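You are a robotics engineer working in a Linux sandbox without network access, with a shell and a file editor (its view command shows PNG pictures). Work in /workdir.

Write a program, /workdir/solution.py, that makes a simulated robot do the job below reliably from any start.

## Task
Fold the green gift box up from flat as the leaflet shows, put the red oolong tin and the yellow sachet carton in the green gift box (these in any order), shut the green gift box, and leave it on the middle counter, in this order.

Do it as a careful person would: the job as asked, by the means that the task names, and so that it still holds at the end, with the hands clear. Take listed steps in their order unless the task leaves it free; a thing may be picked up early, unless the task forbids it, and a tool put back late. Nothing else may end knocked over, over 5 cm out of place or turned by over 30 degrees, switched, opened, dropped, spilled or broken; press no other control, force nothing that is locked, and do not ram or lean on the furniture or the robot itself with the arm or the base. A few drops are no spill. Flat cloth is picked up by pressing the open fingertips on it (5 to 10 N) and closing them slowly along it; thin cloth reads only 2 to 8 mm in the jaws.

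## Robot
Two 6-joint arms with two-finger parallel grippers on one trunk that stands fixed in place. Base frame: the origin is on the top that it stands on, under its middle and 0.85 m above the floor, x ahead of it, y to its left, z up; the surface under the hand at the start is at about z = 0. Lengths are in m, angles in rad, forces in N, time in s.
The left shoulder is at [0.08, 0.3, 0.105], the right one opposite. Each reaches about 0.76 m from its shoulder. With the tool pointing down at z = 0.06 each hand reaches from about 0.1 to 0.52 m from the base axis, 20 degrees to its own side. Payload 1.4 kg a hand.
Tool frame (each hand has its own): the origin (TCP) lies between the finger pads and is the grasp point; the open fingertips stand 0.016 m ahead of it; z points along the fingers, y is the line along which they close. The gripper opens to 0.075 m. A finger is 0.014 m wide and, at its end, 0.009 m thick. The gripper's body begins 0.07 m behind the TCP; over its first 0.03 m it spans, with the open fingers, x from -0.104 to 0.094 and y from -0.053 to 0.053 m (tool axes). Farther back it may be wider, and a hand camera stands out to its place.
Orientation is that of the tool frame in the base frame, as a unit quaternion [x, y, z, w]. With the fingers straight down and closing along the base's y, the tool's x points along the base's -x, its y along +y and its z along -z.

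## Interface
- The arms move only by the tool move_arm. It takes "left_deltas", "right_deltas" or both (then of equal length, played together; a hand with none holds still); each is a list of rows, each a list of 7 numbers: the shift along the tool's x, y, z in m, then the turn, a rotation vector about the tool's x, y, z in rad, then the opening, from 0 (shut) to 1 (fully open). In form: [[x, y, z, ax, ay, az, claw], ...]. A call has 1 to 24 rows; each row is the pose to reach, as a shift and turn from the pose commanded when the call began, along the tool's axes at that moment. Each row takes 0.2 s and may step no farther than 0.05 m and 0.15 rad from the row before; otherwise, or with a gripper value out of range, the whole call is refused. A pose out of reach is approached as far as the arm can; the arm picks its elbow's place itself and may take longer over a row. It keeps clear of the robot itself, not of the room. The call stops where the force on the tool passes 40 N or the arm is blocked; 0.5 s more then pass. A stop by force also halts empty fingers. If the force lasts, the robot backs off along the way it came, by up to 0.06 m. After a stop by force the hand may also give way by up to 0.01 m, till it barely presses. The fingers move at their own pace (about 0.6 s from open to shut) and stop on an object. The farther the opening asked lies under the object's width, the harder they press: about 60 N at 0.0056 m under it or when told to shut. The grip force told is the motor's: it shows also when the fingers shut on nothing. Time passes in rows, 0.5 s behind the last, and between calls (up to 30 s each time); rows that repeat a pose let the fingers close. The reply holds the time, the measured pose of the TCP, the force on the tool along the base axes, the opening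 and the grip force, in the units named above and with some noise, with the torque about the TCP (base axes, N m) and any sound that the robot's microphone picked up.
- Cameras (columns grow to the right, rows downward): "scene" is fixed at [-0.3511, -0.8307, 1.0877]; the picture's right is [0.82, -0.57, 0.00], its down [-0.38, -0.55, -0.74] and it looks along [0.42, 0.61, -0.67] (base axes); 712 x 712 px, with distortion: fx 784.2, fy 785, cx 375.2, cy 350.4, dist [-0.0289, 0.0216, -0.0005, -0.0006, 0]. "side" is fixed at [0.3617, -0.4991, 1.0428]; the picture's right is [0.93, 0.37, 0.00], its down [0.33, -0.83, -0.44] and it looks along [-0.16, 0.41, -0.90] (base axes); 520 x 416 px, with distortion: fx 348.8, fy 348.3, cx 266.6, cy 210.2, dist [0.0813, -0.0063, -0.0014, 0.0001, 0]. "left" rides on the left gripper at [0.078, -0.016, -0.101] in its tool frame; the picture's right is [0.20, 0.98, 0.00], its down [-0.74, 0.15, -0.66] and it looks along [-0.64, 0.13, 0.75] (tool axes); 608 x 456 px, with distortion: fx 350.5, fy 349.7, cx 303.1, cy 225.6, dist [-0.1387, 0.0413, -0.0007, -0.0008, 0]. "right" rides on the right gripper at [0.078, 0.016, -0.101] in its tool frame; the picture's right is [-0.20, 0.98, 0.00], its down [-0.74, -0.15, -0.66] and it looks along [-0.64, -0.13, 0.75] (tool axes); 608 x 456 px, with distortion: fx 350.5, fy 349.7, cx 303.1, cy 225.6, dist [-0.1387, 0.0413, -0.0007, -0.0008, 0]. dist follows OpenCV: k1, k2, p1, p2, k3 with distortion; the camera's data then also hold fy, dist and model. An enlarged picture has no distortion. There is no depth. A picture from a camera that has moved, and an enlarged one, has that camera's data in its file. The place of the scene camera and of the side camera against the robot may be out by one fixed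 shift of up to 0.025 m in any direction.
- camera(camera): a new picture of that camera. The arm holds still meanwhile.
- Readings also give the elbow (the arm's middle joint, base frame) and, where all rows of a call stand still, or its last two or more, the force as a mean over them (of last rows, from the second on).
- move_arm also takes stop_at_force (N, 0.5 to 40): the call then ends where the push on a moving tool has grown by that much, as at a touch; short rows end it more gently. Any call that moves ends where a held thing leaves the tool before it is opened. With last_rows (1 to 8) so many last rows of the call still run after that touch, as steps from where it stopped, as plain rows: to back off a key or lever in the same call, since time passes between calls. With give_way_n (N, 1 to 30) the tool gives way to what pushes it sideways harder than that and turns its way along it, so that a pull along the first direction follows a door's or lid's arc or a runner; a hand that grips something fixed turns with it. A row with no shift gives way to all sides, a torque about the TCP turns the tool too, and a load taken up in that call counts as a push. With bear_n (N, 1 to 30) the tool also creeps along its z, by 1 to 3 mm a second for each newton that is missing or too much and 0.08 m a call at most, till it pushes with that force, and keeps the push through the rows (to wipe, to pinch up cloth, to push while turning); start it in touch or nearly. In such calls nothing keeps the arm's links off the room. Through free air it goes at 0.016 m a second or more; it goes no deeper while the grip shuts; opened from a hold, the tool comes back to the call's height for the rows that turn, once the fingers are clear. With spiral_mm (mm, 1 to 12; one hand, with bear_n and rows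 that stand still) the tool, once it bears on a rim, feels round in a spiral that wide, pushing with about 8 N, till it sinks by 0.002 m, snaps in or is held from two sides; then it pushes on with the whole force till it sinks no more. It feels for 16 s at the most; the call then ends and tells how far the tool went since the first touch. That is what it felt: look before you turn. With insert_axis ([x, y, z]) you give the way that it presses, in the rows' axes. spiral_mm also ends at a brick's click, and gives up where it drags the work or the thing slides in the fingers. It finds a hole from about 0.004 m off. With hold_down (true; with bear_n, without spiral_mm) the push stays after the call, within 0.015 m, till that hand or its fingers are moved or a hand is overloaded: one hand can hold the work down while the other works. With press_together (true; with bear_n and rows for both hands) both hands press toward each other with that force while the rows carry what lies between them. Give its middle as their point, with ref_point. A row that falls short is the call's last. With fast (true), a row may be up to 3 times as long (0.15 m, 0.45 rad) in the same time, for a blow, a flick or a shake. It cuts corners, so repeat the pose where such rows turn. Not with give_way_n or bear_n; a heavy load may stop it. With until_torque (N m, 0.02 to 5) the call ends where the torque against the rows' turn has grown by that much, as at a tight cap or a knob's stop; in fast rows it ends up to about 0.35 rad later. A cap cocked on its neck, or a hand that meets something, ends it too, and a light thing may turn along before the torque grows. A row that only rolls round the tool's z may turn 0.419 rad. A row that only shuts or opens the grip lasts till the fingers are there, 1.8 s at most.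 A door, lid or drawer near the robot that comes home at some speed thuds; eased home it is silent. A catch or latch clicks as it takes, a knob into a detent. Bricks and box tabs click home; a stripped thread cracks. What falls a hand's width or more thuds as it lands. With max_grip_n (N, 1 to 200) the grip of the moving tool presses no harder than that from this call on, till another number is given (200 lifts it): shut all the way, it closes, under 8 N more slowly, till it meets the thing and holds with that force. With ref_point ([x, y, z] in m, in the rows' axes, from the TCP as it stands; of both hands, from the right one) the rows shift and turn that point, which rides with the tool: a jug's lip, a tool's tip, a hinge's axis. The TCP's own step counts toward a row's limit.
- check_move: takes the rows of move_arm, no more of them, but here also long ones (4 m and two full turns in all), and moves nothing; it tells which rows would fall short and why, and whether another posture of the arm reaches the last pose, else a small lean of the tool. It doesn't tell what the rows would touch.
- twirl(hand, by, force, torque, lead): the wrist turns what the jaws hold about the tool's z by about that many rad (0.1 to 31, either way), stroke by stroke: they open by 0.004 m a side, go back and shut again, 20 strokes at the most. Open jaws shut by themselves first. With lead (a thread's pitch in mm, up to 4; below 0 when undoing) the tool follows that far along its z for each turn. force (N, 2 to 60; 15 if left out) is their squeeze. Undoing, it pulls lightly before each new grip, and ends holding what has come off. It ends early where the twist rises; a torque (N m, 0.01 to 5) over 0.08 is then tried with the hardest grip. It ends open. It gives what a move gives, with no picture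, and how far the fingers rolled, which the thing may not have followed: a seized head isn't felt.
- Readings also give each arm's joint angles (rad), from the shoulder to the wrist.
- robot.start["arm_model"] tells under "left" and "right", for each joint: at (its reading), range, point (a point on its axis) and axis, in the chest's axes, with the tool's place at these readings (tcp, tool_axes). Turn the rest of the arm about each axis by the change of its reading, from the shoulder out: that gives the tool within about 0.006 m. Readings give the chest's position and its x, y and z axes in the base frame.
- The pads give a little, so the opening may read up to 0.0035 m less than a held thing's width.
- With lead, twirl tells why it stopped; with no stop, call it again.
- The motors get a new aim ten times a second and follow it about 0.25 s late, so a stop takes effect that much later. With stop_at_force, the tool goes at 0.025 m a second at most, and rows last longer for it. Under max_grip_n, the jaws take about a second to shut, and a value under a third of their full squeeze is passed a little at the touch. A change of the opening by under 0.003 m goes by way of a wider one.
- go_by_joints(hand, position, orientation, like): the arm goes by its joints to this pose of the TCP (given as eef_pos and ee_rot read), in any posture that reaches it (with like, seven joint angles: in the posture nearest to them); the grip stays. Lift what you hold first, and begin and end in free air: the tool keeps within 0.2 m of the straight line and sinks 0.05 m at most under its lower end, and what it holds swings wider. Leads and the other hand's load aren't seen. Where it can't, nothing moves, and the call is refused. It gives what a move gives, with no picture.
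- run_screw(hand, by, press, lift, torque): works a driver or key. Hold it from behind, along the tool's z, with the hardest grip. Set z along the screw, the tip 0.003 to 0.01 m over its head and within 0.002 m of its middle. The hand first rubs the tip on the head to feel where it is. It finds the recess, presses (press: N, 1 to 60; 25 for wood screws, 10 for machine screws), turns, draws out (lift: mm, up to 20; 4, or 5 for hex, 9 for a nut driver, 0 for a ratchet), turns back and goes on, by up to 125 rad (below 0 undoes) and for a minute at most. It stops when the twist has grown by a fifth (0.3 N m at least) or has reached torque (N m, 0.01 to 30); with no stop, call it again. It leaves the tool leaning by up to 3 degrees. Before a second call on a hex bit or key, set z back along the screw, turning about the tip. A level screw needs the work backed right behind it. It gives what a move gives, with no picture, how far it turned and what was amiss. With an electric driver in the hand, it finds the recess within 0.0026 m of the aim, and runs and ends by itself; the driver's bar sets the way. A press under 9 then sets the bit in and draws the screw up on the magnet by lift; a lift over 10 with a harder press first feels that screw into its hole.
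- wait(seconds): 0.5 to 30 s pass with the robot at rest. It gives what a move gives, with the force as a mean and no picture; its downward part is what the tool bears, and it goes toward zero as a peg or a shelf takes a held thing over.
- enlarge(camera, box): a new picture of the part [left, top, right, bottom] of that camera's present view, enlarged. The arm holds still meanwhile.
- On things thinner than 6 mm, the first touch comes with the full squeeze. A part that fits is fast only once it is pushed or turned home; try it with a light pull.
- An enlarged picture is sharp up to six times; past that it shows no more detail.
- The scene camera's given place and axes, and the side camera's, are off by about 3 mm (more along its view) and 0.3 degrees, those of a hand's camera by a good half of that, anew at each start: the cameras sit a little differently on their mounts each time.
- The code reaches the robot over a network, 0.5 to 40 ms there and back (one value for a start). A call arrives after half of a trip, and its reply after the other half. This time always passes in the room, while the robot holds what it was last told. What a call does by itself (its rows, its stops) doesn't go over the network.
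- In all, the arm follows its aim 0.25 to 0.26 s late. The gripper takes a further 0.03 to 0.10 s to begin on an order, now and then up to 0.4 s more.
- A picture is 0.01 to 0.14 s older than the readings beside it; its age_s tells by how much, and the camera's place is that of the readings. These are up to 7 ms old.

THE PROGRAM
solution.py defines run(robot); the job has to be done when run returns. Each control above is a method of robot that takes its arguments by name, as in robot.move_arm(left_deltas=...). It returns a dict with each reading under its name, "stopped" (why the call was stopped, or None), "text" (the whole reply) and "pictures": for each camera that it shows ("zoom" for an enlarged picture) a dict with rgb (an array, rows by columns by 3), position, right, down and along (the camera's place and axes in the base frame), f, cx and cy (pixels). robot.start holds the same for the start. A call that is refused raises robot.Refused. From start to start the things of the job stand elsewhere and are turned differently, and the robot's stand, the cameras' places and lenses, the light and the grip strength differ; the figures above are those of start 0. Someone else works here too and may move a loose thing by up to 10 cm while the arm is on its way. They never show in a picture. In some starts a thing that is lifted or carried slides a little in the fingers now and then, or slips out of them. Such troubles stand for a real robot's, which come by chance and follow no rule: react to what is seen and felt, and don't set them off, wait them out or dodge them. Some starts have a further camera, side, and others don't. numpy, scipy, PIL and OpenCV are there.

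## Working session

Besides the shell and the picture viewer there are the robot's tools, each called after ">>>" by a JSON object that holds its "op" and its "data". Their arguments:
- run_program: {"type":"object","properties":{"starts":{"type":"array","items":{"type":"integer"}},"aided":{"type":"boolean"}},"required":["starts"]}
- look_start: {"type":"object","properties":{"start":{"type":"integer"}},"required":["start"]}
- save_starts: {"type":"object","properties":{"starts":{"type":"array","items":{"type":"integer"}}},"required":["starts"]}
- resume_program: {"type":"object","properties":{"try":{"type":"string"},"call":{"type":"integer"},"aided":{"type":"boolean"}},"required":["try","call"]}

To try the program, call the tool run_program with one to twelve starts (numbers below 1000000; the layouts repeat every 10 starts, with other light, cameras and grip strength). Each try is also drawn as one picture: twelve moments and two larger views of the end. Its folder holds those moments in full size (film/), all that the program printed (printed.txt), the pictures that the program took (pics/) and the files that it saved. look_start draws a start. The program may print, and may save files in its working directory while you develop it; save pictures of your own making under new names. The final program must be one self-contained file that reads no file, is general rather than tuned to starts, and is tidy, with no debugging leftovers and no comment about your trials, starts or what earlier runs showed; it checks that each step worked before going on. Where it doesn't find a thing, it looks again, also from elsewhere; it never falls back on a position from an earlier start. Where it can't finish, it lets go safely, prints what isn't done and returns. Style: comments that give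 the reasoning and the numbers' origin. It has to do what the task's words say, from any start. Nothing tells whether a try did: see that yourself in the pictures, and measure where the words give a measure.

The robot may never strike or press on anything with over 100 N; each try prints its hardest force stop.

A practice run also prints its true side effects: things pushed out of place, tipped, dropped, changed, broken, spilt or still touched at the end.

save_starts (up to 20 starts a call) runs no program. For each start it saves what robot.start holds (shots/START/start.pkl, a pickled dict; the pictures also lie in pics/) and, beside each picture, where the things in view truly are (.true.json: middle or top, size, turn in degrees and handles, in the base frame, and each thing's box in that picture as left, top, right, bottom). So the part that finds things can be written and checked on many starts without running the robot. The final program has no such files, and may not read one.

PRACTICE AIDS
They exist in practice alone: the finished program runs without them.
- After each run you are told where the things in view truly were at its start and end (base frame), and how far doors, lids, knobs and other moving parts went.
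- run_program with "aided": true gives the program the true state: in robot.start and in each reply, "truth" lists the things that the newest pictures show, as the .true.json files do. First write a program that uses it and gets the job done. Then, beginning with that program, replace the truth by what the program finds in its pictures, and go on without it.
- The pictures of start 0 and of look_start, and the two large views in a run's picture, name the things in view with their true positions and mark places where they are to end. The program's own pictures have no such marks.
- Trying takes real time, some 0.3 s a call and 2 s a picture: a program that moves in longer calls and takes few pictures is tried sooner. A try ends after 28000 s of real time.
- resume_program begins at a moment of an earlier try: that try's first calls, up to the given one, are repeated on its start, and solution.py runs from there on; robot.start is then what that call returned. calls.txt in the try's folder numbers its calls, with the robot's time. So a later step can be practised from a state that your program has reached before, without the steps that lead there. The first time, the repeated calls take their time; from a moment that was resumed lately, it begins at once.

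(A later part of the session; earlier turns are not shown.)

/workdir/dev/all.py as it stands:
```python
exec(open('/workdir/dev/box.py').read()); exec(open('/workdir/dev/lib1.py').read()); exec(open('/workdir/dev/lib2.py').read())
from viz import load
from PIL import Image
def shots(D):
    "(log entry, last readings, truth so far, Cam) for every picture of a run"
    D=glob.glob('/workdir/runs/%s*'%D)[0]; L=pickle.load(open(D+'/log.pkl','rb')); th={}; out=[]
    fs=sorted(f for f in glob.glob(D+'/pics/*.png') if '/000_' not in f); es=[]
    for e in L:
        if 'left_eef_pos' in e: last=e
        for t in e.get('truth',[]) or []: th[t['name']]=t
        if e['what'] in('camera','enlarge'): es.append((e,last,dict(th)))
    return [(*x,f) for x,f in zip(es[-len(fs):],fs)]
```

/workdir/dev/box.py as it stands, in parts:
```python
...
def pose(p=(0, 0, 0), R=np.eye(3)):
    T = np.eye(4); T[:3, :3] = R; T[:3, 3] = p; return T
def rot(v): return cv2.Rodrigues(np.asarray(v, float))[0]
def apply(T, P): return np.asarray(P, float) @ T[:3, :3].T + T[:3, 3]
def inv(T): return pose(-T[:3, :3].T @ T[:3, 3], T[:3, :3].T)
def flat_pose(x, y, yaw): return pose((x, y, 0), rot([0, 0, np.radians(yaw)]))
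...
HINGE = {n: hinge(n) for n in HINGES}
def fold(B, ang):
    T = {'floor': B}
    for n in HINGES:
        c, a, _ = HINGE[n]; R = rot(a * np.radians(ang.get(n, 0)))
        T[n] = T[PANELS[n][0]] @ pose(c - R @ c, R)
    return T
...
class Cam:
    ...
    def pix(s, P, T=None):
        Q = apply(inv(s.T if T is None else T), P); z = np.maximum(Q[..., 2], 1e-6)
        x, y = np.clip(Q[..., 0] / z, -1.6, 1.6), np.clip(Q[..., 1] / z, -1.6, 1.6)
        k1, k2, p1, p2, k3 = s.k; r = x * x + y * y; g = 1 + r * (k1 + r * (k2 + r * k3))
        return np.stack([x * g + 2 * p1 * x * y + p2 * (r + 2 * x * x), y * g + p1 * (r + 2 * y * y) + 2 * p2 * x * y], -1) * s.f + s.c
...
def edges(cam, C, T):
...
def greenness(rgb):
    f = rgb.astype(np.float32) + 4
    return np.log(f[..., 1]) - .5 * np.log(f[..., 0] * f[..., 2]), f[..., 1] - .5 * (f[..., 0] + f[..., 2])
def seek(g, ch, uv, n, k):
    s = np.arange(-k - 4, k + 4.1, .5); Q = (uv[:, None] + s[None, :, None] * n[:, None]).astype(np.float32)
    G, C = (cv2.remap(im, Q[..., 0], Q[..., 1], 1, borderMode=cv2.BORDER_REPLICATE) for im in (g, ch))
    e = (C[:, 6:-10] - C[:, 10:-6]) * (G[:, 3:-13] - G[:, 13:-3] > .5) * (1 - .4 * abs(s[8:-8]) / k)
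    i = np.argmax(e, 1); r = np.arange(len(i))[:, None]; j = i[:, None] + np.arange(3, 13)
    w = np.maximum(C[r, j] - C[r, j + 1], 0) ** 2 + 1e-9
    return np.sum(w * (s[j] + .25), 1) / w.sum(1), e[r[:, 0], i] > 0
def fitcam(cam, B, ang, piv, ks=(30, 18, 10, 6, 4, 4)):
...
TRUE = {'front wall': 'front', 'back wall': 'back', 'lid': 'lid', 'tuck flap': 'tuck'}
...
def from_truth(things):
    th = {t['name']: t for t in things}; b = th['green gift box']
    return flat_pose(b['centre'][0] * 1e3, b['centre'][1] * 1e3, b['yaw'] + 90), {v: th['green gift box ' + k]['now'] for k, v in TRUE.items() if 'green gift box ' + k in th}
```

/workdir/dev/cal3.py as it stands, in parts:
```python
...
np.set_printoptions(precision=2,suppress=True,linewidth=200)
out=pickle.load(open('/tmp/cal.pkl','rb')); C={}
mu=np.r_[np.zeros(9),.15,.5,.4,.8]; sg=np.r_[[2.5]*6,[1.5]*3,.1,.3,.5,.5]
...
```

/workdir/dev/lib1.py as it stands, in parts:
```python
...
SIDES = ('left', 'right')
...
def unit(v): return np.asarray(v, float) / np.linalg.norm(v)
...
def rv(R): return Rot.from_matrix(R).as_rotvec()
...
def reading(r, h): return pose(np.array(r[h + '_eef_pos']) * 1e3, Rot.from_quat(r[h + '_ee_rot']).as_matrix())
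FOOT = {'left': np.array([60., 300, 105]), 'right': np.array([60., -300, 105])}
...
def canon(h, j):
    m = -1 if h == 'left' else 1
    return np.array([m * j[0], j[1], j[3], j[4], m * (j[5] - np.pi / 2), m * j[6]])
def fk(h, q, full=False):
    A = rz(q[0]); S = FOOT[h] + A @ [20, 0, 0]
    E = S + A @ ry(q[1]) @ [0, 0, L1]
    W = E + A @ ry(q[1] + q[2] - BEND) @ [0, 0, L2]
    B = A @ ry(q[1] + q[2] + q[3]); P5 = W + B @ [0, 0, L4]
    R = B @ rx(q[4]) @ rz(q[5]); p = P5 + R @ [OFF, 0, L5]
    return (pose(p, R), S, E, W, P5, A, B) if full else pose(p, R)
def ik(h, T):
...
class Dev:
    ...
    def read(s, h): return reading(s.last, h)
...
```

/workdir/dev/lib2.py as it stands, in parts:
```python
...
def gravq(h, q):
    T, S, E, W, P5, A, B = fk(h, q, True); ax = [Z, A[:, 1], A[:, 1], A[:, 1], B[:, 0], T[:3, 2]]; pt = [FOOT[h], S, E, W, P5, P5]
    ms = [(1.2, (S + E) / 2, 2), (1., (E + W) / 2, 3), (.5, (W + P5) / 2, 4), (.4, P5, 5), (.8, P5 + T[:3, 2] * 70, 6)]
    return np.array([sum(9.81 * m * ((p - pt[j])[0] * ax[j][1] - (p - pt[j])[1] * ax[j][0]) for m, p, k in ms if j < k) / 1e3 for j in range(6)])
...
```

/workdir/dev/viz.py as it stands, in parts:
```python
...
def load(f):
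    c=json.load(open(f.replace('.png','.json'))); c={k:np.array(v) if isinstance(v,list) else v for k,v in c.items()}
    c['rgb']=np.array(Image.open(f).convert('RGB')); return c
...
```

>>> {"op": "run_program", "data": {"starts": [3,5,9], "aided": true}}

```text
start 3: the program ran to its end; ended at 152 s after 100 calls; force stops 0; side effects: none; picture: runs/018_start3/film.png
truly, at the start (base frame, m): green gift box middle [0.133, 0.041, 0.002], turned -84.0 degrees; red oolong tin middle [0.328, 0.323, 0.009], turned -174.0 degrees; green gift box inside top [0.137, 0.041, 0.003], turned -84.0 degrees; yellow sachet carton middle [0.315, -0.208, 0.009], turned -25.0 degrees; middle counter top [0.23, 0.02, 0.0], turned -90.0 degrees; gift box leaflet middle [0.498, 0.119, 0.133], turned -90.0 degrees; green gift box left lid wing middle [0.284, 0.152, 0.002], turned to 0.0 degrees (shut 90.0, open 0.0); green gift box tuck flap middle [0.371, 0.067, 0.002], turned to -0.0 degrees (shut 90.0, open 0.0); green gift box left back ear middle [0.202, 0.152, 0.002], turned to 0.0 degrees (shut 90.0, open 0.0); green gift box lid middle [0.294, 0.059, 0.002], turned to -0.0 degrees (shut 90.0, open 0.0); green gift box right lid wing middle [0.305, -0.035, 0.002], turned to 0.0 degrees (shut 90.0, open 0.0); green gift box right inner wall middle [0.153, -0.139, 0.002], turned to -0.0 degrees (shut 90.0, open 0.0); green gift box left inner wall middle [0.113, 0.221, 0.002], turned to -0.0 degrees (shut 90.0, open 0.0); green gift box right back ear middle [0.224, -0.052, 0.002], turned to 0.0 degrees (shut 90.0, open 0.0); green gift box left wall top middle [0.117, 0.188, 0.002], turned to -0.0 degrees (shut 90.0, open 0.0); green gift box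 back wall middle [0.215, 0.05, 0.002], turned to -0.0 degrees (shut 90.0, open 0.0)
truly, at the end (base frame, m): green gift box middle [0.133, 0.041, 0.002], turned -84.0 degrees; red oolong tin middle [0.328, 0.323, 0.009], turned -174.0 degrees; green gift box inside top [0.137, 0.041, 0.003], turned -84.0 degrees; yellow sachet carton middle [0.315, -0.208, 0.009], turned -25.0 degrees; middle counter top [0.23, 0.02, 0.0], turned -90.0 degrees; green gift box left lid wing middle [0.284, 0.152, 0.002], turned to 0.0 degrees (shut 90.0, open 0.0); green gift box left back ear middle [0.202, 0.152, 0.002], turned to 0.0 degrees (shut 90.0, open 0.0); green gift box left inner wall middle [0.113, 0.221, 0.002], turned to -0.0 degrees (shut 90.0, open 0.0); green gift box right inner wall middle [0.153, -0.139, 0.002], turned to -0.0 degrees (shut 90.0, open 0.0); green gift box left wall top middle [0.117, 0.188, 0.002], turned to -0.0 degrees (shut 90.0, open 0.0); green gift box left outer wall middle [0.12, 0.154, 0.002], turned to -0.0 degrees (shut 90.0, open 0.0); gift box leaflet middle [0.498, 0.119, 0.133], turned -90.0 degrees; green gift box right wall top middle [0.149, -0.106, 0.002], turned to -0.0 degrees (shut 90.0, open 0.0); green gift box lid middle [0.294, 0.059, 0.002], turned to -0.0 degrees (shut 90.0, open 0.0); green gift box tuck flap middle [0.371, 0.067, 0.002], turned to -0.0 degrees (shut 90.0, open 0.0); green gift box right back ear middle [0.224, -0.052, 0.002], turned to 0.0 degrees (shut 90.0, open 0.0)
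truly, parts that move: green gift box left lid wing turns from 90 (shut) to 0 (open) degrees: 0 at the start, 0 to 0 on the way, 0 at the end; green gift box tuck flap turns from 90 (shut) to 0 (open) degrees: -0 at the start, -0 to -0 on the way, -0 at the end; green gift box left back ear turns from 90 (shut) to 0 (open) degrees: 0 at the start, 0 to 0 on the way, 0 at the end; green gift box lid turns from 90 (shut) to 0 (open) degrees: -0 at the start, -0 to -0 on the way, -0 at the end; green gift box right lid wing turns from 90 (shut) to 0 (open) degrees: 0 at the start, 0 to 0 on the way, 0 at the end; green gift box right inner wall turns from 90 (shut) to 0 (open) degrees: -0 at the start, -0 to -0 on the way, -0 at the end; green gift box left inner wall turns from 90 (shut) to 0 (open) degrees: -0 at the start, -0 to -0 on the way, -0 at the end; green gift box right back ear turns from 90 (shut) to 0 (open) degrees: 0 at the start, 0 to 0 on the way, 0 at the end

start 5: the program ran to its end; ended at 167 s after 102 calls; force stops 0; side effects: none; picture: runs/018_start5/film.png
truly, at the start (base frame, m): green gift box middle [0.139, 0.029, 0.002], turned -93.0 degrees; red oolong tin middle [0.27, 0.369, 0.009], turned 16.0 degrees; green gift box inside top [0.143, 0.029, 0.003], turned -93.0 degrees; yellow sachet carton middle [0.25, -0.222, 0.009], turned -67.0 degrees; middle counter top [0.23, 0.02, 0.0], turned -90.0 degrees; gift box leaflet middle [0.502, 0.092, 0.133], turned -90.0 degrees; green gift box left lid wing middle [0.307, 0.114, 0.002], turned to 0.0 degrees (shut 90.0, open 0.0); green gift box left back ear middle [0.225, 0.127, 0.002], turned to 0.0 degrees (shut 90.0, open 0.0); green gift box right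 lid wing middle [0.296, -0.074, 0.002], turned to 0.0 degrees (shut 90.0, open 0.0); green gift box left inner wall middle [0.149, 0.21, 0.002], turned to -0.0 degrees (shut 90.0, open 0.0); green gift box left wall top middle [0.147, 0.177, 0.002], turned to -0.0 degrees (shut 90.0, open 0.0); green gift box tuck flap middle [0.377, 0.016, 0.002], turned to -0.0 degrees (shut 90.0, open 0.0); green gift box right back ear middle [0.213, -0.078, 0.002], turned to 0.0 degrees (shut 90.0, open 0.0); green gift box lid middle [0.301, 0.02, 0.002], turned to -0.0 degrees (shut 90.0, open 0.0); green gift box left outer wall middle [0.145, 0.143, 0.002], turned to -0.0 degrees (shut 90.0, open 0.0); green gift box right inner wall middle [0.128, -0.151, 0.002], turned to -0.0 degrees (shut 90.0, open 0.0)
truly, at the end (base frame, m): green gift box middle [0.139, 0.029, 0.002], turned -93.0 degrees; red oolong tin middle [0.27, 0.369, 0.009], turned 16.0 degrees; green gift box inside top [0.143, 0.029, 0.003], turned -93.0 degrees; yellow sachet carton middle [0.25, -0.222, 0.009], turned -67.0 degrees; middle counter top [0.23, 0.02, 0.0], turned -90.0 degrees; green gift box left inner wall middle [0.149, 0.21, 0.002], turned to -0.0 degrees (shut 90.0, open 0.0); green gift box left lid wing middle [0.307, 0.114, 0.002], turned to 0.0 degrees (shut 90.0, open 0.0); green gift box left back ear middle [0.225, 0.127, 0.002], turned to 0.0 degrees (shut 90.0, open 0.0); green gift box left wall top middle [0.147, 0.177, 0.002], turned to -0.0 degrees (shut 90.0, open 0.0); green gift box left outer wall middle [0.145, 0.143, 0.002], turned to -0.0 degrees (shut 90.0, open 0.0); green gift box right lid wing middle [0.296, -0.074, 0.002], turned to 0.0 degrees (shut 90.0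, open 0.0); green gift box right inner wall middle [0.128, -0.151, 0.002], turned to -0.0 degrees (shut 90.0, open 0.0); green gift box right back ear middle [0.213, -0.078, 0.002], turned to 0.0 degrees (shut 90.0, open 0.0); green gift box right wall top middle [0.13, -0.118, 0.002], turned to -0.0 degrees (shut 90.0, open 0.0); gift box leaflet middle [0.502, 0.092, 0.133], turned -90.0 degrees; green gift box right outer wall middle [0.132, -0.084, 0.002], turned to -0.0 degrees (shut 90.0, open 0.0)
truly, parts that move: green gift box left lid wing turns from 90 (shut) to 0 (open) degrees: 0 at the start, 0 to 0 on the way, 0 at the end; green gift box left back ear turns from 90 (shut) to 0 (open) degrees: 0 at the start, 0 to 0 on the way, 0 at the end; green gift box right lid wing turns from 90 (shut) to 0 (open) degrees: 0 at the start, 0 to 0 on the way, 0 at the end; green gift box left inner wall turns from 90 (shut) to 0 (open) degrees: -0 at the start, -0 to -0 on the way, -0 at the end; green gift box left wall top turns from 90 (shut) to 0 (open) degrees: -0 at the start, -0 to -0 on the way, -0 at the end; green gift box tuck flap turns from 90 (shut) to 0 (open) degrees: -0 at the start, -0 to -0 on the way, -0 at the end; green gift box right back ear turns from 90 (shut) to 0 (open) degrees: 0 at the start, 0 to 0 on the way, 0 at the end; green gift box lid turns from 90 (shut) to 0 (open) degrees: -0 at the start, -0 to -0 on the way, -0 at the end

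start 9: the program ran to its end; ended at 153 s after 100 calls; force stops 0; side effects: none; picture: runs/018_start9/film.png
truly, at the start (base frame, m): green gift box middle [0.133, 0.069, 0.002], turned -102.0 degrees; red oolong tin middle [0.289, 0.321, 0.009], turned 114.0 degrees; green gift box inside top [0.137, 0.068, 0.003], turned -102.0 degrees; yellow sachet carton middle [0.372, -0.156, 0.009], turned 23.0 degrees; middle counter top [0.23, 0.02, 0.0], turned -90.0 degrees; gift box leaflet middle [0.504, 0.117, 0.133], turned -90.0 degrees; green gift box left lid wing middle [0.311, 0.128, 0.002], turned to 0.0 degrees (shut 90.0, open 0.0); green gift box left back ear middle [0.233, 0.153, 0.002], turned to 0.0 degrees (shut 90.0, open 0.0); green gift box left inner wall middle [0.17, 0.246, 0.002], turned to -0.0 degrees (shut 90.0, open 0.0); green gift box left wall top middle [0.163, 0.213, 0.002], turned to -0.0 degrees (shut 90.0, open 0.0); green gift box left outer wall middle [0.156, 0.18, 0.002], turned to -0.0 degrees (shut 90.0, open 0.0); green gift box right lid wing middle [0.273, -0.057, 0.002], turned to 0.0 degrees (shut 90.0, open 0.0); green gift box tuck flap middle [0.367, 0.02, 0.002], turned to -0.0 degrees (shut 90.0, open 0.0); green gift box lid middle [0.292, 0.035, 0.002], turned to -0.0 degrees (shut 90.0, open 0.0); green gift box back wall middle [0.213, 0.052, 0.002], turned to -0.0 degrees (shut 90.0, open 0.0); green gift box right back ear middle [0.191, -0.048, 0.002], turned to 0.0 degrees (shut 90.0, open 0.0)
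truly, at the end (base frame, m): green gift box middle [0.133, 0.069, 0.002], turned -102.0 degrees; red oolong tin middle [0.289, 0.321, 0.009], turned 114.0 degrees; green gift box inside top [0.137, 0.068, 0.003], turned -102.0 degrees; yellow sachet carton middle [0.372, -0.156, 0.009], turned 23.0 degrees; middle counter top [0.23, 0.02, 0.0], turned -90.0 degrees; green gift box left inner wall middle [0.17, 0.246, 0.002], turned to -0.0 degrees (shut 90.0, open 0.0); green gift box left back ear middle [0.233, 0.153, 0.002], turned to 0.0 degrees (shut 90.0, open 0.0); green gift box left wall top middle [0.163, 0.213, 0.002], turned to -0.0 degrees (shut 90.0, open 0.0); green gift box left lid wing middle [0.311, 0.128, 0.002], turned to 0.0 degrees (shut 90.0, open 0.0); green gift box left outer wall middle [0.156, 0.18, 0.002], turned to -0.0 degrees (shut 90.0, open 0.0); green gift box right lid wing middle [0.273, -0.057, 0.002], turned to 0.0 degrees (shut 90.0, open 0.0); gift box leaflet middle [0.504, 0.117, 0.133], turned -90.0 degrees; green gift box left front ear middle [0.075, 0.185, 0.002], turned to -0.0 degrees (shut 90.0, open 0.0); green gift box back wall middle [0.213, 0.052, 0.002], turned to -0.0 degrees (shut 90.0, open 0.0); green gift box lid middle [0.292, 0.035, 0.002], turned to -0.0 degrees (shut 90.0, open 0.0); green gift box right back ear middle [0.191, -0.048, 0.002], turned to 0.0 degrees (shut 90.0, open 0.0)
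truly, parts that move: green gift box left lid wing turns from 90 (shut) to 0 (open) degrees: 0 at the start, 0 to 0 on the way, 0 at the end; green gift box left back ear turns from 90 (shut) to 0 (open) degrees: 0 at the start, 0 to 0 on the way, 0 at the end; green gift box left inner wall turns from 90 (shut) to 0 (open) degrees: -0 at the start, -0 to -0 on the way, -0 at the end; green gift box left wall top turns from 90 (shut) to 0 (open) degrees: -0 at the start, -0 to -0 on the way, -0 at the end; green gift box left outer wall turns from 90 (shut) to 0 (open) degrees: -0 at the start, -0 to -0 on the way, -0 at the end; green gift box right lid wing turns from 90 (shut) to 0 (open) degrees: 0 at the start, 0 to 0 on the way, 0 at the end; green gift box tuck flap turns from 90 (shut) to 0 (open) degrees: -0 at the start, -0 to -0 on the way, -0 at the end; green gift box lid turns from 90 (shut) to 0 (open) degrees: -0 at the start, -0 to -0 on the way, -0 at the end
```

```bash
cd /workdir/dev && cat > cal.py <<'EOF'
from all import *
out={}
def exact(th):
    B,_=from_truth(th.values()); P=[];Q=[]
    from scipy.optimize import least_squares
    b=th['green gift box']; rows=[]
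    for k,n in TRUE.items():
        t=th.get('green gift box '+k)
        if t: rows.append((n,np.array(t['pivot'][:2])*1e3))
    def res(x):
        I=inv(flat_pose(*x)); r=[x[0]-b['centre'][0]*1e3,x[1]-b['centre'][1]*1e3]
        for n,p in rows:
            q=apply(I,[*p,0]); c,a,o=HINGE[n]; r.append((q-c)@o)
            if n in('front','back','lid','tuck') or n[:3] in('out','top','inn'): r.append((q-c)@a)
        return r
    r=least_squares(res,[B[0,3],B[1,3],b['yaw']+90]); return flat_pose(*r.x),np.std(r.fun)
for D in ('018_start3','018_start5','018_start9'):
    rows=[]; S=shots(D); B,sd=exact(S[-1][2]); print(B[:2,3],sd)
    for e,last,th,f in S:
        h=e['kw']['camera']; cam=Cam(load(f)); M=reading(last,h); best=None
        for ks in ((40,25,14,8,5,4,4),(20,14,10,8,5,4,4),(60,40,25,14,8,5,4,4)):
            r=fitcam(cam,B,{},M[:3,3],ks=ks)
            if best is None or r[3]/(r[2]+.1)>best[3]/(best[2]+.1): best=r
        C,x,m,n,uv=best; T=fold(B,{}); idx,L,uv,nn=edges(cam,C,T); g,ch=greenness(cam.rgb); d,ok=seek(np.clip(g/.25,0,1),ch,uv,nn,3); ok&=abs(d)<1.2
        rows.append(dict(h=h,M=M,cam=cam.T,C=C,m=m,n=n,q=canon(h,last[h+'_joint angles']),P=apply(B,L[ok]),tg=(uv+d[:,None]*nn)[ok],nn=nn[ok],f=cam.f,c=cam.c,k=cam.k,d=d[ok].mean() if ok.any() else 0))
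    print(np.round([r['m'] for r in rows],2).tolist(),np.mean([r['d'] for r in rows]))
    out[D]=rows
pickle.dump(out,open('/tmp/cal.pkl','wb'))
EOF
python3 cal.py
cat > cal2.py <<'EOF'
from all import *
from scipy.optimize import least_squares
np.set_printoptions(precision=2,suppress=True,linewidth=200)
out=pickle.load(open('/tmp/cal.pkl','rb'))
def mk(r):
    c=Cam.__new__(Cam); c.f,c.c,c.k=r['f'],r['c'],r['k']; return c
def info(r):
    c=mk(r); T=r['C']@inv(r['cam'])@r['M']; piv=T[:3,3]
    f=lambda x:np.sum(c.pix(r['P'],pose(piv-rot(x[3:])@piv+x[:3],rot(x[3:]))@r['C'])*r['nn'],1)
    J=np.array([(f(e*1e-3)-f(e*0))/1e-3 for e in np.eye(6)]).T
    cov=np.linalg.inv(J.T@J/1.5**2+1e-6*np.eye(6))+np.diag([.5]*3+[.003]*3)**2
    return T,np.linalg.cholesky(np.linalg.inv(cov)).T
blocks={'q':6,'mount':3,'mrot':3,'sag':4,'sag2':4,'base':3,'brot':3,'scale':6,'play':4,'sinq':6,'cosq':6}
def model(h,q,M,y):
    g=gravq(h,q); G=lambda k:y.get(k,np.zeros(blocks[k]))
    dq=G('q')+np.r_[0,G('sag'),0]*g+G('scale')*q+np.r_[0,G('play'),0]*np.tanh(g/.15)+G('sinq')*np.sin(q)+G('cosq')*np.cos(q)
    P=fk(h,q+np.radians(dq))@pose(G('mount'),rot(np.radians(G('mrot'))))
    R=rot(np.radians(G('brot'))); return pose(FOOT[h]-R@FOOT[h]+G('base'),R)@P
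import sys
for keys in (['q','mount'],['q','mount','sag'],['q','mount','sag','play'],['q','mount','sag','scale'],['q','mount','sag','brot','base'],['q','mount','sag','mrot'],['q','mount','sag','sinq','cosq']):
  print(keys)
  for D,rows in out.items():
   for h in SIDES:
    good=[r for r in rows if r['m']<.4 and r['n']>50 and r['h']==h]
    for r in good:
        if 'T' not in r: r['T'],r['W']=info(r); r['qq']=ik(h,r['M'])[0]
    def un(x):
        y={};i=0
        for k in keys: y[k]=x[i:i+blocks[k]]; i+=blocks[k]
        return y
    def raw(x):
        y=un(x); o=[]
        for r in good:
            P=model(h,r['qq'],r['M'],y); o.append(np.r_[P[:3,3]-r['T'][:3,3],rv(P[:3,:3]@r['T'][:3,:3].T)])
        return np.array(o)
    res=lambda x:np.r_[np.ravel([r['W']@e for r,e in zip(good,raw(x))]),x/4]
    s=least_squares(res,np.zeros(sum(blocks[k] for k in keys)),loss='soft_l1'); o=raw(s.x)
    print(' ',D[-1],h[0],len(good),'%.0f'%s.cost,1.48*np.median(abs(o),0)*[1,1,1,57,57,57],*un(s.x).values())
EOF
time python3 cal2.py
```

```text
[132.9  40.7] 0.25659423793522507
[0.24, 0.21, 0.24, 0.31, 0.26, 0.29, 0.28, 0.28, 0.28, 0.21, 0.33, 0.31, 0.18, 0.25, 0.28, 0.19, 0.32, 0.25, 0.25, 0.31, 0.3, 0.29, 0.21, 0.27, 0.18, 0.27, 0.3, 0.2, 0.25, 0.25, 0.23, 0.18, 0.37, 0.21, 0.41, 0.28, 0.21, 0.4, 0.21, 0.22, 0.29, 0.26, 0.24, 0.21, 0.26, 0.17, 0.18, 0.24] 0.04693265366313452
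[138.8  29.4] 0.3267121257519911
[0.25, 0.15, 0.27, 0.25, 0.49, 0.17, 0.18, 0.29, 0.27, 0.3, 0.27, 0.35, 0.24, 0.24, 0.31, 0.2, 0.21, 0.41, 0.3, 0.23, 0.26, 0.35, 0.22, 0.36, 0.18, 0.3, 0.35, 0.46, 0.27, 0.24, 0.22, 0.17, 0.21, 0.35, 0.27, 0.25, 0.31, 1.5, 0.28, 0.42, 0.4, 0.25, 0.19, 0.29, 0.34, 0.22, 0.29, 0.21] 0.03437513942261718
[132.7  68.7] 0.2878567112337221
[0.36, 0.32, 0.27, 0.22, 0.27, 0.36, 0.33, 0.28, 0.47, 0.24, 0.41, 0.19, 0.24, 0.3, 0.26, 0.31, 0.28, 0.23, 0.17, 0.43, 0.34, 0.39, 0.3, 0.29, 0.17, 0.18, 0.33, 0.22, 0.19, 0.21, 0.18, 0.23, 0.31, 0.17, 0.18, 0.23, 0.27, 0.28, 0.26, 0.27, 0.31, 0.28, 0.23, 0.26, 0.34, 0.23, 0.2, 0.33] 0.04681399610653259
['q', 'mount']
  3 l 24 171 [1.47 0.63 2.11 0.85 0.48 0.21] [-1.69 -1.12  1.91 -2.54 -1.48 -2.19] [ 0.88  1.05 -7.2 ]
  3 r 23 247 [2.01 1.54 3.14 0.7  0.57 0.15] [ 1.1  -1.54  2.33 -3.47 -0.87  4.05] [-3.22  2.13 -0.21]
  5 l 22 353 [2.63 2.8  3.25 0.9  1.03 0.29] [-2.88 -3.01  4.54 -6.08 -1.3  -4.12] [-2.41  1.16 -6.33]
  5 r 21 157 [1.09 1.36 2.1  0.53 0.67 0.19] [-0.49  0.87  0.22  1.23  0.12 -3.68] [-2.71  0.14  0.12]
  9 l 21 159 [1.89 1.35 1.16 0.54 0.41 0.26] [2.32 0.65 0.92 0.92 2.12 2.14] [-1.2  -1.01 -4.2 ]
  9 r 24 218 [1.98 1.71 2.45 0.29 0.61 0.13] [ 1.34 -1.27  2.06 -2.94 -0.19  2.89] [-1.65  2.12  0.09]
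['q', 'mount', 'sag']
  3 l 24 132 [1.33 1.2  0.8  0.52 0.4  0.19] [-1.7  -2.    3.23 -2.29 -1.48 -2.2 ] [ 0.34  0.93 -6.07] [ 0.13 -0.27  0.9  -0.82]
  3 r 23 156 [1.71 1.28 1.01 0.55 0.5  0.18] [ 1.14 -3.87  3.96 -3.17 -0.8   4.12] [-3.49  1.6   2.24] [ 0.27 -0.33  1.02  0.9 ]
  5 l 22 275 [2.71 2.44 1.17 0.55 0.73 0.17] [-3.08 -4.84  3.51 -6.47 -1.54 -4.32] [-2.53  2.11 -7.84] [ 0.3   0.23  1.16 -2.8 ]
  5 r 21 120 [1.27 1.16 1.26 0.54 0.31 0.17] [-0.59  1.41 -1.64  1.63  0.02 -3.79] [-2.58  0.16  2.2 ] [-0.07  0.25  0.75 -0.02]
  9 l 21 147 [1.97 1.45 0.79 0.53 0.36 0.25] [ 2.18  0.29 -2.05  1.34  2.04  1.98] [-1.08 -0.3  -2.37] [0.04 0.49 0.08 0.21]
  9 r 24 147 [1.29 1.79 0.91 0.45 0.3  0.17] [ 1.35 -3.24  2.28 -2.44 -0.15  2.91] [-1.8   1.88  2.87] [ 0.21 -0.1   0.61  1.28]
['q', 'mount', 'sag', 'play']
  3 l 24 130 [1.32 1.35 0.78 0.56 0.38 0.2 ] [-1.68 -1.03  1.66 -2.29 -1.47 -2.18] [ 0.3   0.91 -5.89] [ 0.14 -0.29  1.53 -2.96] [-1.03  1.66 -0.25  0.52]
  3 r 23 150 [1.02 1.   1.32 0.51 0.48 0.19] [ 1.19 -1.97  2.23 -3.11 -0.68  4.17] [-3.56  1.43  2.39] [ 0.27 -0.43  2.94  4.32] [-1.97  2.23 -0.46 -0.92]
  5 l 22 262 [2.4  2.4  1.26 0.66 0.68 0.18] [-3.09 -2.55  1.81 -6.35 -1.52 -4.34] [-2.52  1.6  -7.08] [ 0.33  0.21  3.5  -3.16] [-2.55  1.81 -1.02  0.07]
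  5 r 21 113 [1.14 1.24 1.07 0.53 0.45 0.16] [-0.64  0.67 -1.23  1.63  0.02 -3.85] [-3.08  0.26  2.12] [-0.07  0.42 -0.35 -1.86] [ 0.67 -1.23  0.43  0.48]
  9 l 21 145 [1.66 1.55 0.75 0.58 0.39 0.27] [ 2.18  0.16 -1.11  1.35  2.04  1.99] [-1.16 -0.38 -2.53] [ 0.04  0.53 -0.75 -2.34] [ 0.16 -1.11  0.34  0.59]
  9 r 24 146 [1.25 1.67 0.95 0.47 0.36 0.16] [ 1.36 -1.64  1.26 -2.36 -0.12  2.91] [-1.82  1.82  3.26] [ 0.22 -0.16  1.03  3.06] [-1.64  1.26 -0.09 -0.43]
['q', 'mount', 'sag', 'scale']
  3 l 24 122 [1.4  0.71 0.59 0.34 0.35 0.2 ] [-1.7  -8.46  9.49 -2.4  -1.48 -2.19] [ 0.39  0.83 -6.54] [ 1.37 -1.39  1.79  0.42] [ -0.02 -10.44  -0.16   0.06   0.73   0.03]
  3 r 23 153 [1.4  1.34 0.86 0.38 0.43 0.19] [ 1.04 -5.29  4.38 -1.67 -0.78  4.09] [-3.57  1.67  4.15] [ 0.52 -0.47  1.02 -1.55] [ 0.08 -2.05 -0.03 -0.82 -1.45  0.01]
  5 l 22 245 [1.84 2.18 1.43 0.5  0.53 0.24] [ -2.38 -12.3    9.63  -4.6   -1.66  -4.19] [-2.54  1.1  -5.65] [ 1.66 -1.01  1.38 -1.2 ] [  0.8  -10.91   0.04  -1.08   0.45  -0.19]
  5 r 21 112 [0.86 1.79 1.15 0.49 0.29 0.17] [-0.28  2.   -0.87  2.57  0.   -3.79] [-2.67  0.2   1.56] [-0.16  0.35  0.21  0.93] [-0.31  0.03 -0.67 -0.92  0.3   0.  ]
  9 l 21 135 [1.1  2.   1.07 0.59 0.31 0.23] [ 2.35  3.23 -2.17  3.58  2.03  1.99] [-1.14 -0.42 -1.35] [-0.5   0.86 -0.71 -3.86] [ 0.24  3.51 -1.07 -1.76 -2.25 -0.04]
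  9 r 24 144 [1.47 1.76 0.94 0.35 0.34 0.14] [ 1.22 -3.37  2.19 -0.98 -0.15  2.88] [-1.87  1.97  4.38] [ 0.23 -0.1   0.39 -1.29] [ 0.1  -0.21 -0.13 -0.91 -1.48 -0.05]
['q', 'mount', 'sag', 'brot', 'base']
  3 l 24 56 [0.86 0.71 0.57 0.19 0.18 0.21] [-0.19 -0.4   2.15 -2.52 -1.1  -0.88] [ 1.2   0.9  -4.53] [ 0.06 -0.17  0.95  0.83] [ 0.02 -0.75 -0.19] [-6.68 -2.05  2.02]
  3 r 23 44 [0.66 0.47 0.48 0.22 0.18 0.11] [-0.31 -0.05  1.37 -4.16 -1.89  2.41] [-2.71  0.25 -2.06] [0.06 0.03 0.86 0.45] [-0.23 -1.22 -0.31] [-11.71  -0.55   1.8 ]
  5 l 22 94 [0.91 0.83 0.73 0.41 0.28 0.16] [-0.34 -0.08  0.85 -5.75 -0.99 -1.99] [-1.45  1.49  0.55] [0.05 0.15 0.67 0.39] [-0.13 -0.77 -0.34] [-17.82   0.91   6.63]
  5 r 21 95 [0.98 1.38 1.14 0.4  0.41 0.16] [ 0.12 -0.46  0.65  0.97 -0.09 -2.94] [-3.3   0.7   1.93] [0.05 0.19 0.54 1.1 ] [ 0.24 -0.22  0.12] [7.98 1.67 1.85]
  9 l 21 45 [0.7  0.63 0.48 0.24 0.2  0.11] [0.22 0.21 1.89 1.57 2.76 0.23] [-1.49 -0.46 -1.75] [ 0.07 -0.11  0.71  1.17] [-0.27 -1.31  0.22] [10.62  4.68 -1.06]
  9 r 24 42 [0.47 0.82 0.3  0.22 0.15 0.15] [-0.14 -0.12  0.59 -3.03 -1.12  1.33] [-1.02  0.84 -1.07] [0.03 0.04 0.64 0.68] [-0.4  -0.95 -0.14] [-10.78  -0.93   0.2 ]
['q', 'mount', 'sag', 'mrot']
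  3 l 24 131 [1.31 1.17 0.78 0.45 0.44 0.21] [-1.71 -2.12  3.19 -2.31 -1.49 -1.04] [ 0.33  0.13 -5.9 ] [ 0.14 -0.25  0.93 -0.59] [ 0.12  0.1  -1.14]
  3 r 23 151 [1.87 1.34 1.32 0.41 0.53 0.16] [ 1.15 -4.02  3.87 -3.21 -0.82  3.1 ] [-3.69  2.17  2.44] [ 0.27 -0.3   1.13  1.28] [-0.07  0.28  1.04]
  5 l 22 264 [2.3  2.33 1.32 0.39 0.57 0.24] [-3.07 -5.25  2.72 -6.52 -1.49 -1.87] [-2.58  0.47 -7.2 ] [ 0.32  0.39  0.87 -1.82] [ 0.27  0.36 -2.39]
  5 r 21 119 [1.23 1.28 1.3  0.51 0.29 0.17] [-0.63  1.42 -1.75  1.62 -0.04 -2.34] [-2.63 -0.84  2.17] [-0.08  0.27  0.69  0.01] [ 0.11  0.04 -1.48]
  9 l 21 137 [2.6  1.58 0.5  0.57 0.42 0.16] [ 2.32  0.54 -1.53  1.41  2.2   1.12] [-1.11  0.17 -2.31] [0.01 0.38 0.24 0.05] [-0.39 -0.13  0.97]
  9 r 24 146 [1.26 1.78 0.89 0.44 0.3  0.15] [ 1.34 -3.31  2.19 -2.46 -0.18  2.37] [-1.86  2.26  3.02] [ 0.21 -0.08  0.64  1.47] [0.03 0.11 0.53]
['q', 'mount', 'sag', 'sinq', 'cosq']
  3 l 24 115 [1.37 0.78 0.86 0.28 0.33 0.14] [-0.36 -5.92  9.07 -6.18 -0.37 -2.1 ] [ 0.38  0.82 -6.84] [ 1.26 -1.31  1.77 -0.1 ] [ 0.89 -9.84 -0.14  3.5   0.53  0.04] [-1.04 -2.04  0.2   1.6  -1.14 -0.2 ]
  3 r 23 148 [1.83 1.12 1.05 0.39 0.48 0.2 ] [ 0.87 -6.57  4.29 -1.58 -3.22  4.12] [-3.83  1.51  3.46] [ 0.3  -0.14  0.52  0.72] [ 0.26  0.16 -1.61 -1.45 -0.25  0.04] [ 0.1   2.53  0.29  0.23  2.48 -0.  ]
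  5 l 22 234 [2.37 1.84 1.47 0.46 0.46 0.3 ] [ -3.64 -12.51   6.33 -14.04  -2.45  -4.14] [-2.64  1.42 -5.66] [ 1.52 -0.81  1.23  2.21] [  0.25 -10.05   2.26   7.05   2.45  -0.3 ] [ 1.15  0.9  -1.01  4.59  0.89 -0.08]
  5 r 21 95 [1.03 1.18 0.98 0.55 0.4  0.2 ] [ 0.19  2.34 -1.32 -3.89 -0.71 -3.88] [-2.98  0.43  0.91] [-0.1   0.44  0.09 -0.47] [-0.84 -0.77 -0.98  4.33 -0.44  0.03] [-0.27 -0.63  1.02  3.79  0.76  0.05]
  9 l 21 131 [1.32 2.04 0.78 0.44 0.33 0.25] [ 1.39  2.26 -2.38  1.35  3.75  1.98] [-1.13 -0.45 -1.45] [-0.59  0.95 -0.88 -3.4 ] [-0.38  4.44 -1.87 -0.55 -2.05 -0.05] [ 0.76  1.53  1.81  1.67 -1.79  0.01]
  9 r 24 138 [1.51 1.84 0.83 0.31 0.29 0.14] [ 1.79 -4.97  0.96 -3.78 -2.61  2.86] [-1.91  2.09  3.92] [0.13 0.23 0.11 0.57] [-0.29  1.12 -0.62  1.24 -0.52 -0.06] [-0.42  2.16  0.16  1.25  2.5   0.03]
real	1m44.342s
user	1m44.445s
sys	0m0.060s
```

```bash
cd /workdir/dev && cat > cal4.py <<'EOF'
exec(open('cal2.py').read().split('blocks=')[0])
# linear model: error twist = J(q) . params
def feats(h,q):
    T,S,E,W,P5,A,B=fk(h,q,True); ax=[Z,A[:,1],A[:,1],A[:,1],B[:,0],T[:3,2]]; pt=[FOOT[h],S,E,W,P5,P5]; p=T[:3,3]; g=gravq(h,q)
    J=np.array([np.r_[np.cross(a,p-c),a] for a,c in zip(ax,pt)]).T*np.pi/180
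    tr=lambda R:np.r_[R,np.zeros((3,3))]; ro=lambda R,c:np.array([np.r_[np.cross(a,p-c),a] for a in R.T]).T*np.pi/180
    return dict(q=J,mount=tr(T[:3,:3]),base=tr(np.eye(3)),sag=(J*g)[:,1:5],brot=ro(np.eye(3),FOOT[h])[:,:2],mrot=ro(T[:3,:3],apply(T,[78,0,-101]))[:,:2],
      link=np.array([np.r_[unit(v),0,0,0] for v in (A[:,0],E-S,W-E,P5-W)]).T,play=(J*np.tanh(g/.1))[:,3:5],trot=ro(np.eye(3),p))
arms=[]
for D,rows in out.items():
    for h in SIDES:
        good=[r for r in rows if r['m']<.4 and r['n']>50 and r['h']==h]
        for r in good:
            r['T'],r['W']=info(r); r['qq']=ik(h,r['M'])[0]; r['F']=feats(h,r['qq']); r['e']=np.r_[r['T'][:3,3]-r['M'][:3,3],rv(r['T'][:3,:3]@r['M'][:3,:3].T)]
        arms.append((D[-1]+h[0],good))
print(np.array([ (fk(r['h'],r['q'])[:3,3]-r['M'][:3,3]) for n,g in arms for r in g[:2]]))
SG=dict(q=3,mount=2,base=10,sag=1,brot=2,mrot=.2,link=3,play=1,trot=3)
for keys in (['q','mount','base'],['q','mount','base','sag'],['q','mount','base','sag','brot'],['q','mount','base','sag','link'],['q','mount','base','sag','trot'],['q','mount','base','sag','play','mrot'],['trot','mount','base','sag']):
    print(keys)
    for name,good in arms:
        A=np.array([np.hstack([r['F'][k] for k in keys]) for r in good]); W=np.array([r['W'] for r in good]); e=np.array([r['e'] for r in good])
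        sg=np.concatenate([[SG[k]]*good[0]['F'][k].shape[1] for k in keys]); w=np.ones(len(good))
        for it in range(4):
            x=np.linalg.lstsq(np.r_[np.vstack(W@A*w[:,None,None]),np.diag(1/sg)],np.r_[((W@e[...,None])[...,0]*w[:,None]).ravel(),0*sg],rcond=None)[0]
            o=A@x-e; c=np.sum((W@o[...,None])**2,(1,2)); w=1/np.sqrt(1+c/12)
        print(' ',name,'%.1f'%np.median(c),1.48*np.median(abs(o),0)*[1,1,1,57,57,57],*np.split(x.round(1),np.cumsum([good[0]['F'][k].shape[1] for k in keys])[:-1]))
EOF
python3 cal4.py
```

```text
[[-0.26  0.04 -0.63]
 [ 0.26  0.07 -0.04]
 [ 0.03  0.11  0.03]
 [-0.15  0.16 -0.03]
 [-0.46  0.03 -0.58]
 [-0.41 -0.28 -0.11]
 [-0.08  0.41  0.19]
 [ 0.14  0.07 -0.33]
 [-0.   -0.27  0.04]
 [ 0.42 -0.21  0.44]
 [ 0.08 -0.61 -0.36]
 [ 0.04  0.09 -0.14]]
['q', 'mount', 'base']
  3l 11.5 [0.76 1.11 0.63 0.3  0.29 0.18] [-0.2 -0.2  0.8 -2.4 -1.5 -0.6] [ 1.2  0.5 -6.1] [-9.2 -2.2  0.4]
  3r 10.3 [1.22 1.18 0.84 0.47 0.27 0.19] [-0.6  0.6  0.2 -3.4 -0.9  2.3] [-2.7  0.4 -2.3] [-15.2  -2.1  -0.2]
  5l 18.9 [1.59 1.3  0.87 0.38 0.48 0.19] [-0.2 -0.   0.8 -5.2 -1.3 -1.5] [-1.3  0.6 -0.3] [-20.9   0.3   4.6]
  5r 17.0 [0.91 1.88 1.48 0.43 0.39 0.15] [ 0.2 -0.3  1.6  1.1 -0.1 -3. ] [-3.   1.  -0.7] [ 7.6  1.7 -0.6]
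  9l 13.7 [0.94 0.92 0.74 0.58 0.27 0.25] [0.7 0.1 0.8 1.7 2.2 0.6] [-1.5 -1.1 -3.6] [ 7.7  4.3 -2.4]
  9r 9.6 [0.96 1.01 0.91 0.2  0.34 0.17] [-0.3  0.4 -0.2 -2.4 -0.2  1.3] [-0.9  1.1 -2.2] [-13.5  -1.2  -2.8]
['q', 'mount', 'base', 'sag']
  3l 7.4 [0.99 0.42 0.72 0.33 0.23 0.21] [-0.3 -0.9  0.6 -2.7 -1.5 -0.7] [ 1.1  0.6 -3.7] [-8.4 -2.8  3.8] [0.1 0.1 0.9 0.6]
  3r 11.6 [0.79 0.81 0.7  0.45 0.23 0.18] [-0.5 -1.   0.8 -4.2 -0.9  2.4] [-3.   0.2 -1.5] [-12.7   0.4   3.4] [0.1 0.2 0.8 0.3]
  5l 10.6 [1.06 0.91 0.91 0.35 0.4  0.16] [-0.6 -0.9 -0.2 -5.7 -1.3 -1.9] [-1.6  1.2 -0.1] [-18.7   0.    6.9] [ 0.1  0.3  0.6 -0.1]
  5r 12.7 [0.92 1.45 1.03 0.37 0.42 0.14] [ 0.2 -0.6  0.3  1.  -0.1 -3. ] [-3.2  1.   1.2] [7.6 1.4 1.3] [0.  0.2 0.4 0.6]
  9l 9.9 [0.56 0.56 0.78 0.47 0.2  0.2 ] [ 0.6 -0.8 -0.4  1.4  2.2  0.4] [-1.7 -0.8 -2.1] [ 8.5  4.  -0.1] [0.1 0.3 0.4 0.1]
  9r 7.9 [0.82 0.98 0.8  0.27 0.24 0.17] [-0.2 -0.8  0.2 -3.  -0.2  1.3] [-1.1  0.9 -0.8] [-11.6   0.7   0.7] [0.1 0.1 0.7 0.7]
['q', 'mount', 'base', 'sag', 'brot']
  3l 5.5 [0.79 0.77 0.55 0.22 0.17 0.21] [-0.3 -0.4  1.7 -2.5 -1.1 -0.9] [ 1.1  0.9 -3.8] [-7.  -2.   2.8] [ 0.1 -0.1  0.9  1. ] [ 0.  -0.8]
  3r 3.7 [0.73 0.48 0.51 0.28 0.19 0.12] [-0.6 -0.   0.7 -4.  -1.9  2.3] [-2.8  0.  -1.8] [-11.6  -1.    1.9] [0.1 0.1 0.8 0.4] [-0.2 -1.2]
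  5l 11.6 [0.68 0.9  0.79 0.37 0.31 0.19] [-0.7 -0.3  0.9 -5.7 -0.9 -2. ] [-1.5  1.4  0.2] [-17.8   1.    6.8] [0.1 0.1 0.8 0.3] [-0.  -0.7]
  5r 12.4 [0.91 1.5  1.   0.38 0.45 0.15] [ 0.2 -0.5  0.4  1.  -0.1 -3. ] [-3.2  1.   1.3] [7.7 1.4 1.4] [0.  0.2 0.4 0.7] [ 0.1 -0.1]
  9l 4.6 [0.75 0.75 0.62 0.28 0.22 0.09] [0.5 0.2 1.5 1.7 2.7 0.2] [-1.5 -0.6 -1.6] [10.3  4.8 -1.2] [ 0.1 -0.1  0.7  1.1] [-0.2 -1.3]
  9r 3.7 [0.42 0.83 0.31 0.24 0.16 0.15] [-0.3 -0.2  0.4 -3.  -1.1  1.3] [-1.1  0.8 -1.3] [-10.7  -0.9  -0. ] [0.  0.1 0.6 0.6] [-0.4 -0.9]
['q', 'mount', 'base', 'sag', 'link']
  3l 6.5 [0.94 0.59 0.67 0.29 0.22 0.2 ] [-0.3 -0.9  0.8 -2.5 -1.5 -0.7] [ 1.1  0.6 -4.7] [-8.1 -3.2  5.4] [0.1 0.1 1.1 0.4] [-0.  -1.9 -0.7  1.5]
  3r 9.8 [0.75 0.79 0.64 0.45 0.21 0.19] [-0.5 -0.9  0.3 -4.6 -0.9  2.4] [-3.   0.3 -2.4] [-12.3   1.5   5.5] [0.1 0.3 0.7 0.2] [-2.8 -1.8  1.5 -0.4]
  5l 9.7 [0.79 0.76 0.78 0.35 0.35 0.18] [-0.4 -0.3 -0.4 -5.8 -1.3 -1.6] [-1.5  1.1 -0.3] [-19.3  -1.1   7.1] [0.1 0.3 0.2 0.1] [-2.  -4.  -0.1 -4. ]
  5r 10.1 [1.19 1.31 0.81 0.47 0.23 0.13] [ 0.1 -1.4  1.2  1.1 -0.1 -3.1] [-3.1  0.9 -0.4] [7.8 2.8 4.3] [0.1 0.1 1.  0.5] [ 4.2 -2.1 -3.4  4. ]
  9l 7.6 [0.7  0.78 0.94 0.35 0.29 0.2 ] [ 0.6 -1.4  0.7  1.5  2.1  0.4] [-1.6 -0.9 -3. ] [8.4 3.5 3. ] [ 0.1  0.2  1.  -0.1] [ 2.4 -2.6 -0.7  1.8]
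  9r 7.0 [0.87 0.75 0.74 0.27 0.23 0.18] [-0.2 -0.7 -0.3 -3.4 -0.2  1.3] [-1.2  0.9 -1.3] [-11.4   1.4   2.2] [0.1 0.3 0.5 0.6] [-2.7 -1.6  1.9 -1.6]
['q', 'mount', 'base', 'sag', 'trot']
  3l 6.8 [0.89 0.62 0.47 0.22 0.18 0.2 ] [-0.4 -0.5  1.6 -2.1 -1.2 -0.7] [ 1.1  0.7 -4. ] [-6.9 -2.   3. ] [ 0.1 -0.1  1.   1. ] [-0.1 -0.6  0.2]
  3r 6.4 [0.6  0.77 0.88 0.23 0.18 0.12] [-0.5 -0.1  1.3 -3.1 -1.7  2.2] [-3.   0.  -1.9] [-10.6  -0.4   0.7] [ 0.  -0.1  1.   0.6] [ 0.1 -1.2 -0.3]
  5l 9.2 [0.92 0.87 1.07 0.31 0.27 0.19] [-0.9 -0.3  1.2 -5.1 -1.1 -1.6] [-1.5  1.  -0.1] [-16.8   0.8   7.2] [0.  0.  0.8 0.5] [-0.3 -0.7  0.6]
  5r 11.8 [0.79 1.32 1.42 0.41 0.38 0.12] [ 0.  -0.3  0.4  1.2 -0.1 -2.9] [-3.1  0.8  1. ] [6.9 2.  1.1] [0.  0.2 0.5 0.8] [ 0.3 -0.1  0.3]
  9l 5.5 [0.8  0.34 1.03 0.32 0.19 0.11] [ 0.5 -0.2  1.   2.4  2.6  0.3] [-1.5 -0.6 -2.4] [10.1  4.6 -1.6] [ 0.1 -0.1  0.7  0.7] [-0.1 -0.9  0.1]
  9r 6.4 [0.71 0.99 0.93 0.2  0.17 0.14] [-0.3 -0.3  0.6 -2.4 -0.9  1.4] [-1.2  0.5 -1.4] [-10.5   0.2  -1. ] [ 0.1 -0.   0.7  0.9] [-0.1 -0.9  0.2]
['q', 'mount', 'base', 'sag', 'play', 'mrot']
  3l 7.9 [0.92 0.49 0.75 0.34 0.22 0.21] [-0.2 -0.8  0.7 -2.7 -1.5 -0.7] [ 1.   0.5 -3.5] [-8.5 -2.8  4.1] [ 0.1  0.1  0.8 -0.1] [0.  0.2] [-0.  0.]
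  3r 9.0 [0.76 0.92 0.72 0.4  0.18 0.17] [-0.5 -1.1  0.6 -4.2 -1.   2.4] [-3.3  0.3 -1.4] [-12.7   0.3   3.2] [ 0.1  0.2  1.3 -0. ] [-0.2  0.1] [0.  0.2]
  5l 8.5 [1.15 0.65 0.97 0.39 0.37 0.1 ] [-0.5 -1.   0.2 -5.8 -1.2 -1.8] [-1.9  1.  -0.1] [-18.6  -0.    7.6] [ 0.1  0.3  1.4 -0.6] [-0.3  0.2] [-0.1  0.1]
  5r 9.6 [0.73 1.31 1.18 0.38 0.37 0.16] [ 0.2 -0.6  0.   0.9 -0.1 -3. ] [-3.3  0.8  1.6] [7.7 1.2 2.1] [ 0.   0.3 -0.3 -0.3] [0.3 0.2] [-0.  0.]
  9l 9.9 [0.53 0.44 0.73 0.45 0.23 0.23] [ 0.6 -0.7 -0.2  1.3  2.2  0.4] [-1.8 -0.9 -1.9] [8.4 3.9 0.9] [ 0.1  0.3  0.1 -0.3] [0.2 0.1] [-0.1  0.1]
  9r 7.6 [0.67 0.96 0.72 0.17 0.22 0.18] [-0.3 -0.8 -0.1 -3.  -0.3  1.2] [-1.2  1.1 -0.3] [-12.1   0.8   1.1] [ 0.1  0.2  1.1 -0.3] [-0.1  0.3] [ 0.1 -0. ]
['trot', 'mount', 'base', 'sag']
  3l 16.6 [1.2  1.09 1.75 0.46 0.21 0.29] [ 0.6 -1.5  0.4] [ 1.2  1.3 -4.6] [-7.6 -0.  -5.6] [ 0.  -0.2  0.5  0.9]
  3r 23.6 [1.46 1.54 1.34 0.35 0.57 0.3 ] [ 1.7 -0.1 -2.9] [-3.2  2.3 -1.5] [-11.    2.6  -7.2] [ 0.1 -0.3  0.8  0.4]
  5l 33.3 [1.49 1.39 1.72 0.45 0.52 0.47] [-0.3 -1.7  1.2] [-1.4  1.7  2.7] [-18.2  -0.7  -8.5] [ 0.  -0.6  0.1  3.5]
  5r 40.7 [1.13 1.75 1.76 0.7  0.88 0.23] [ 0.2 -0.4  3. ] [-3.  -0.8  0.7] [6.2 1.1 6.1] [ 0.   0.4 -0.   1. ]
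  9l 54.4 [1.57 1.89 2.15 0.72 0.43 0.53] [-1.8  0.7  0.2] [-1.8 -2.   0.4] [ 7.7  0.9 12.9] [0.1 0.5 0.9 1.6]
  9r 15.0 [1.06 1.31 1.35 0.29 0.33 0.19] [ 0.9 -0.4 -1.5] [-1.3  1.9 -0.8] [-10.5   1.6  -7.5] [ 0.  -0.3  0.8  0.7]
```

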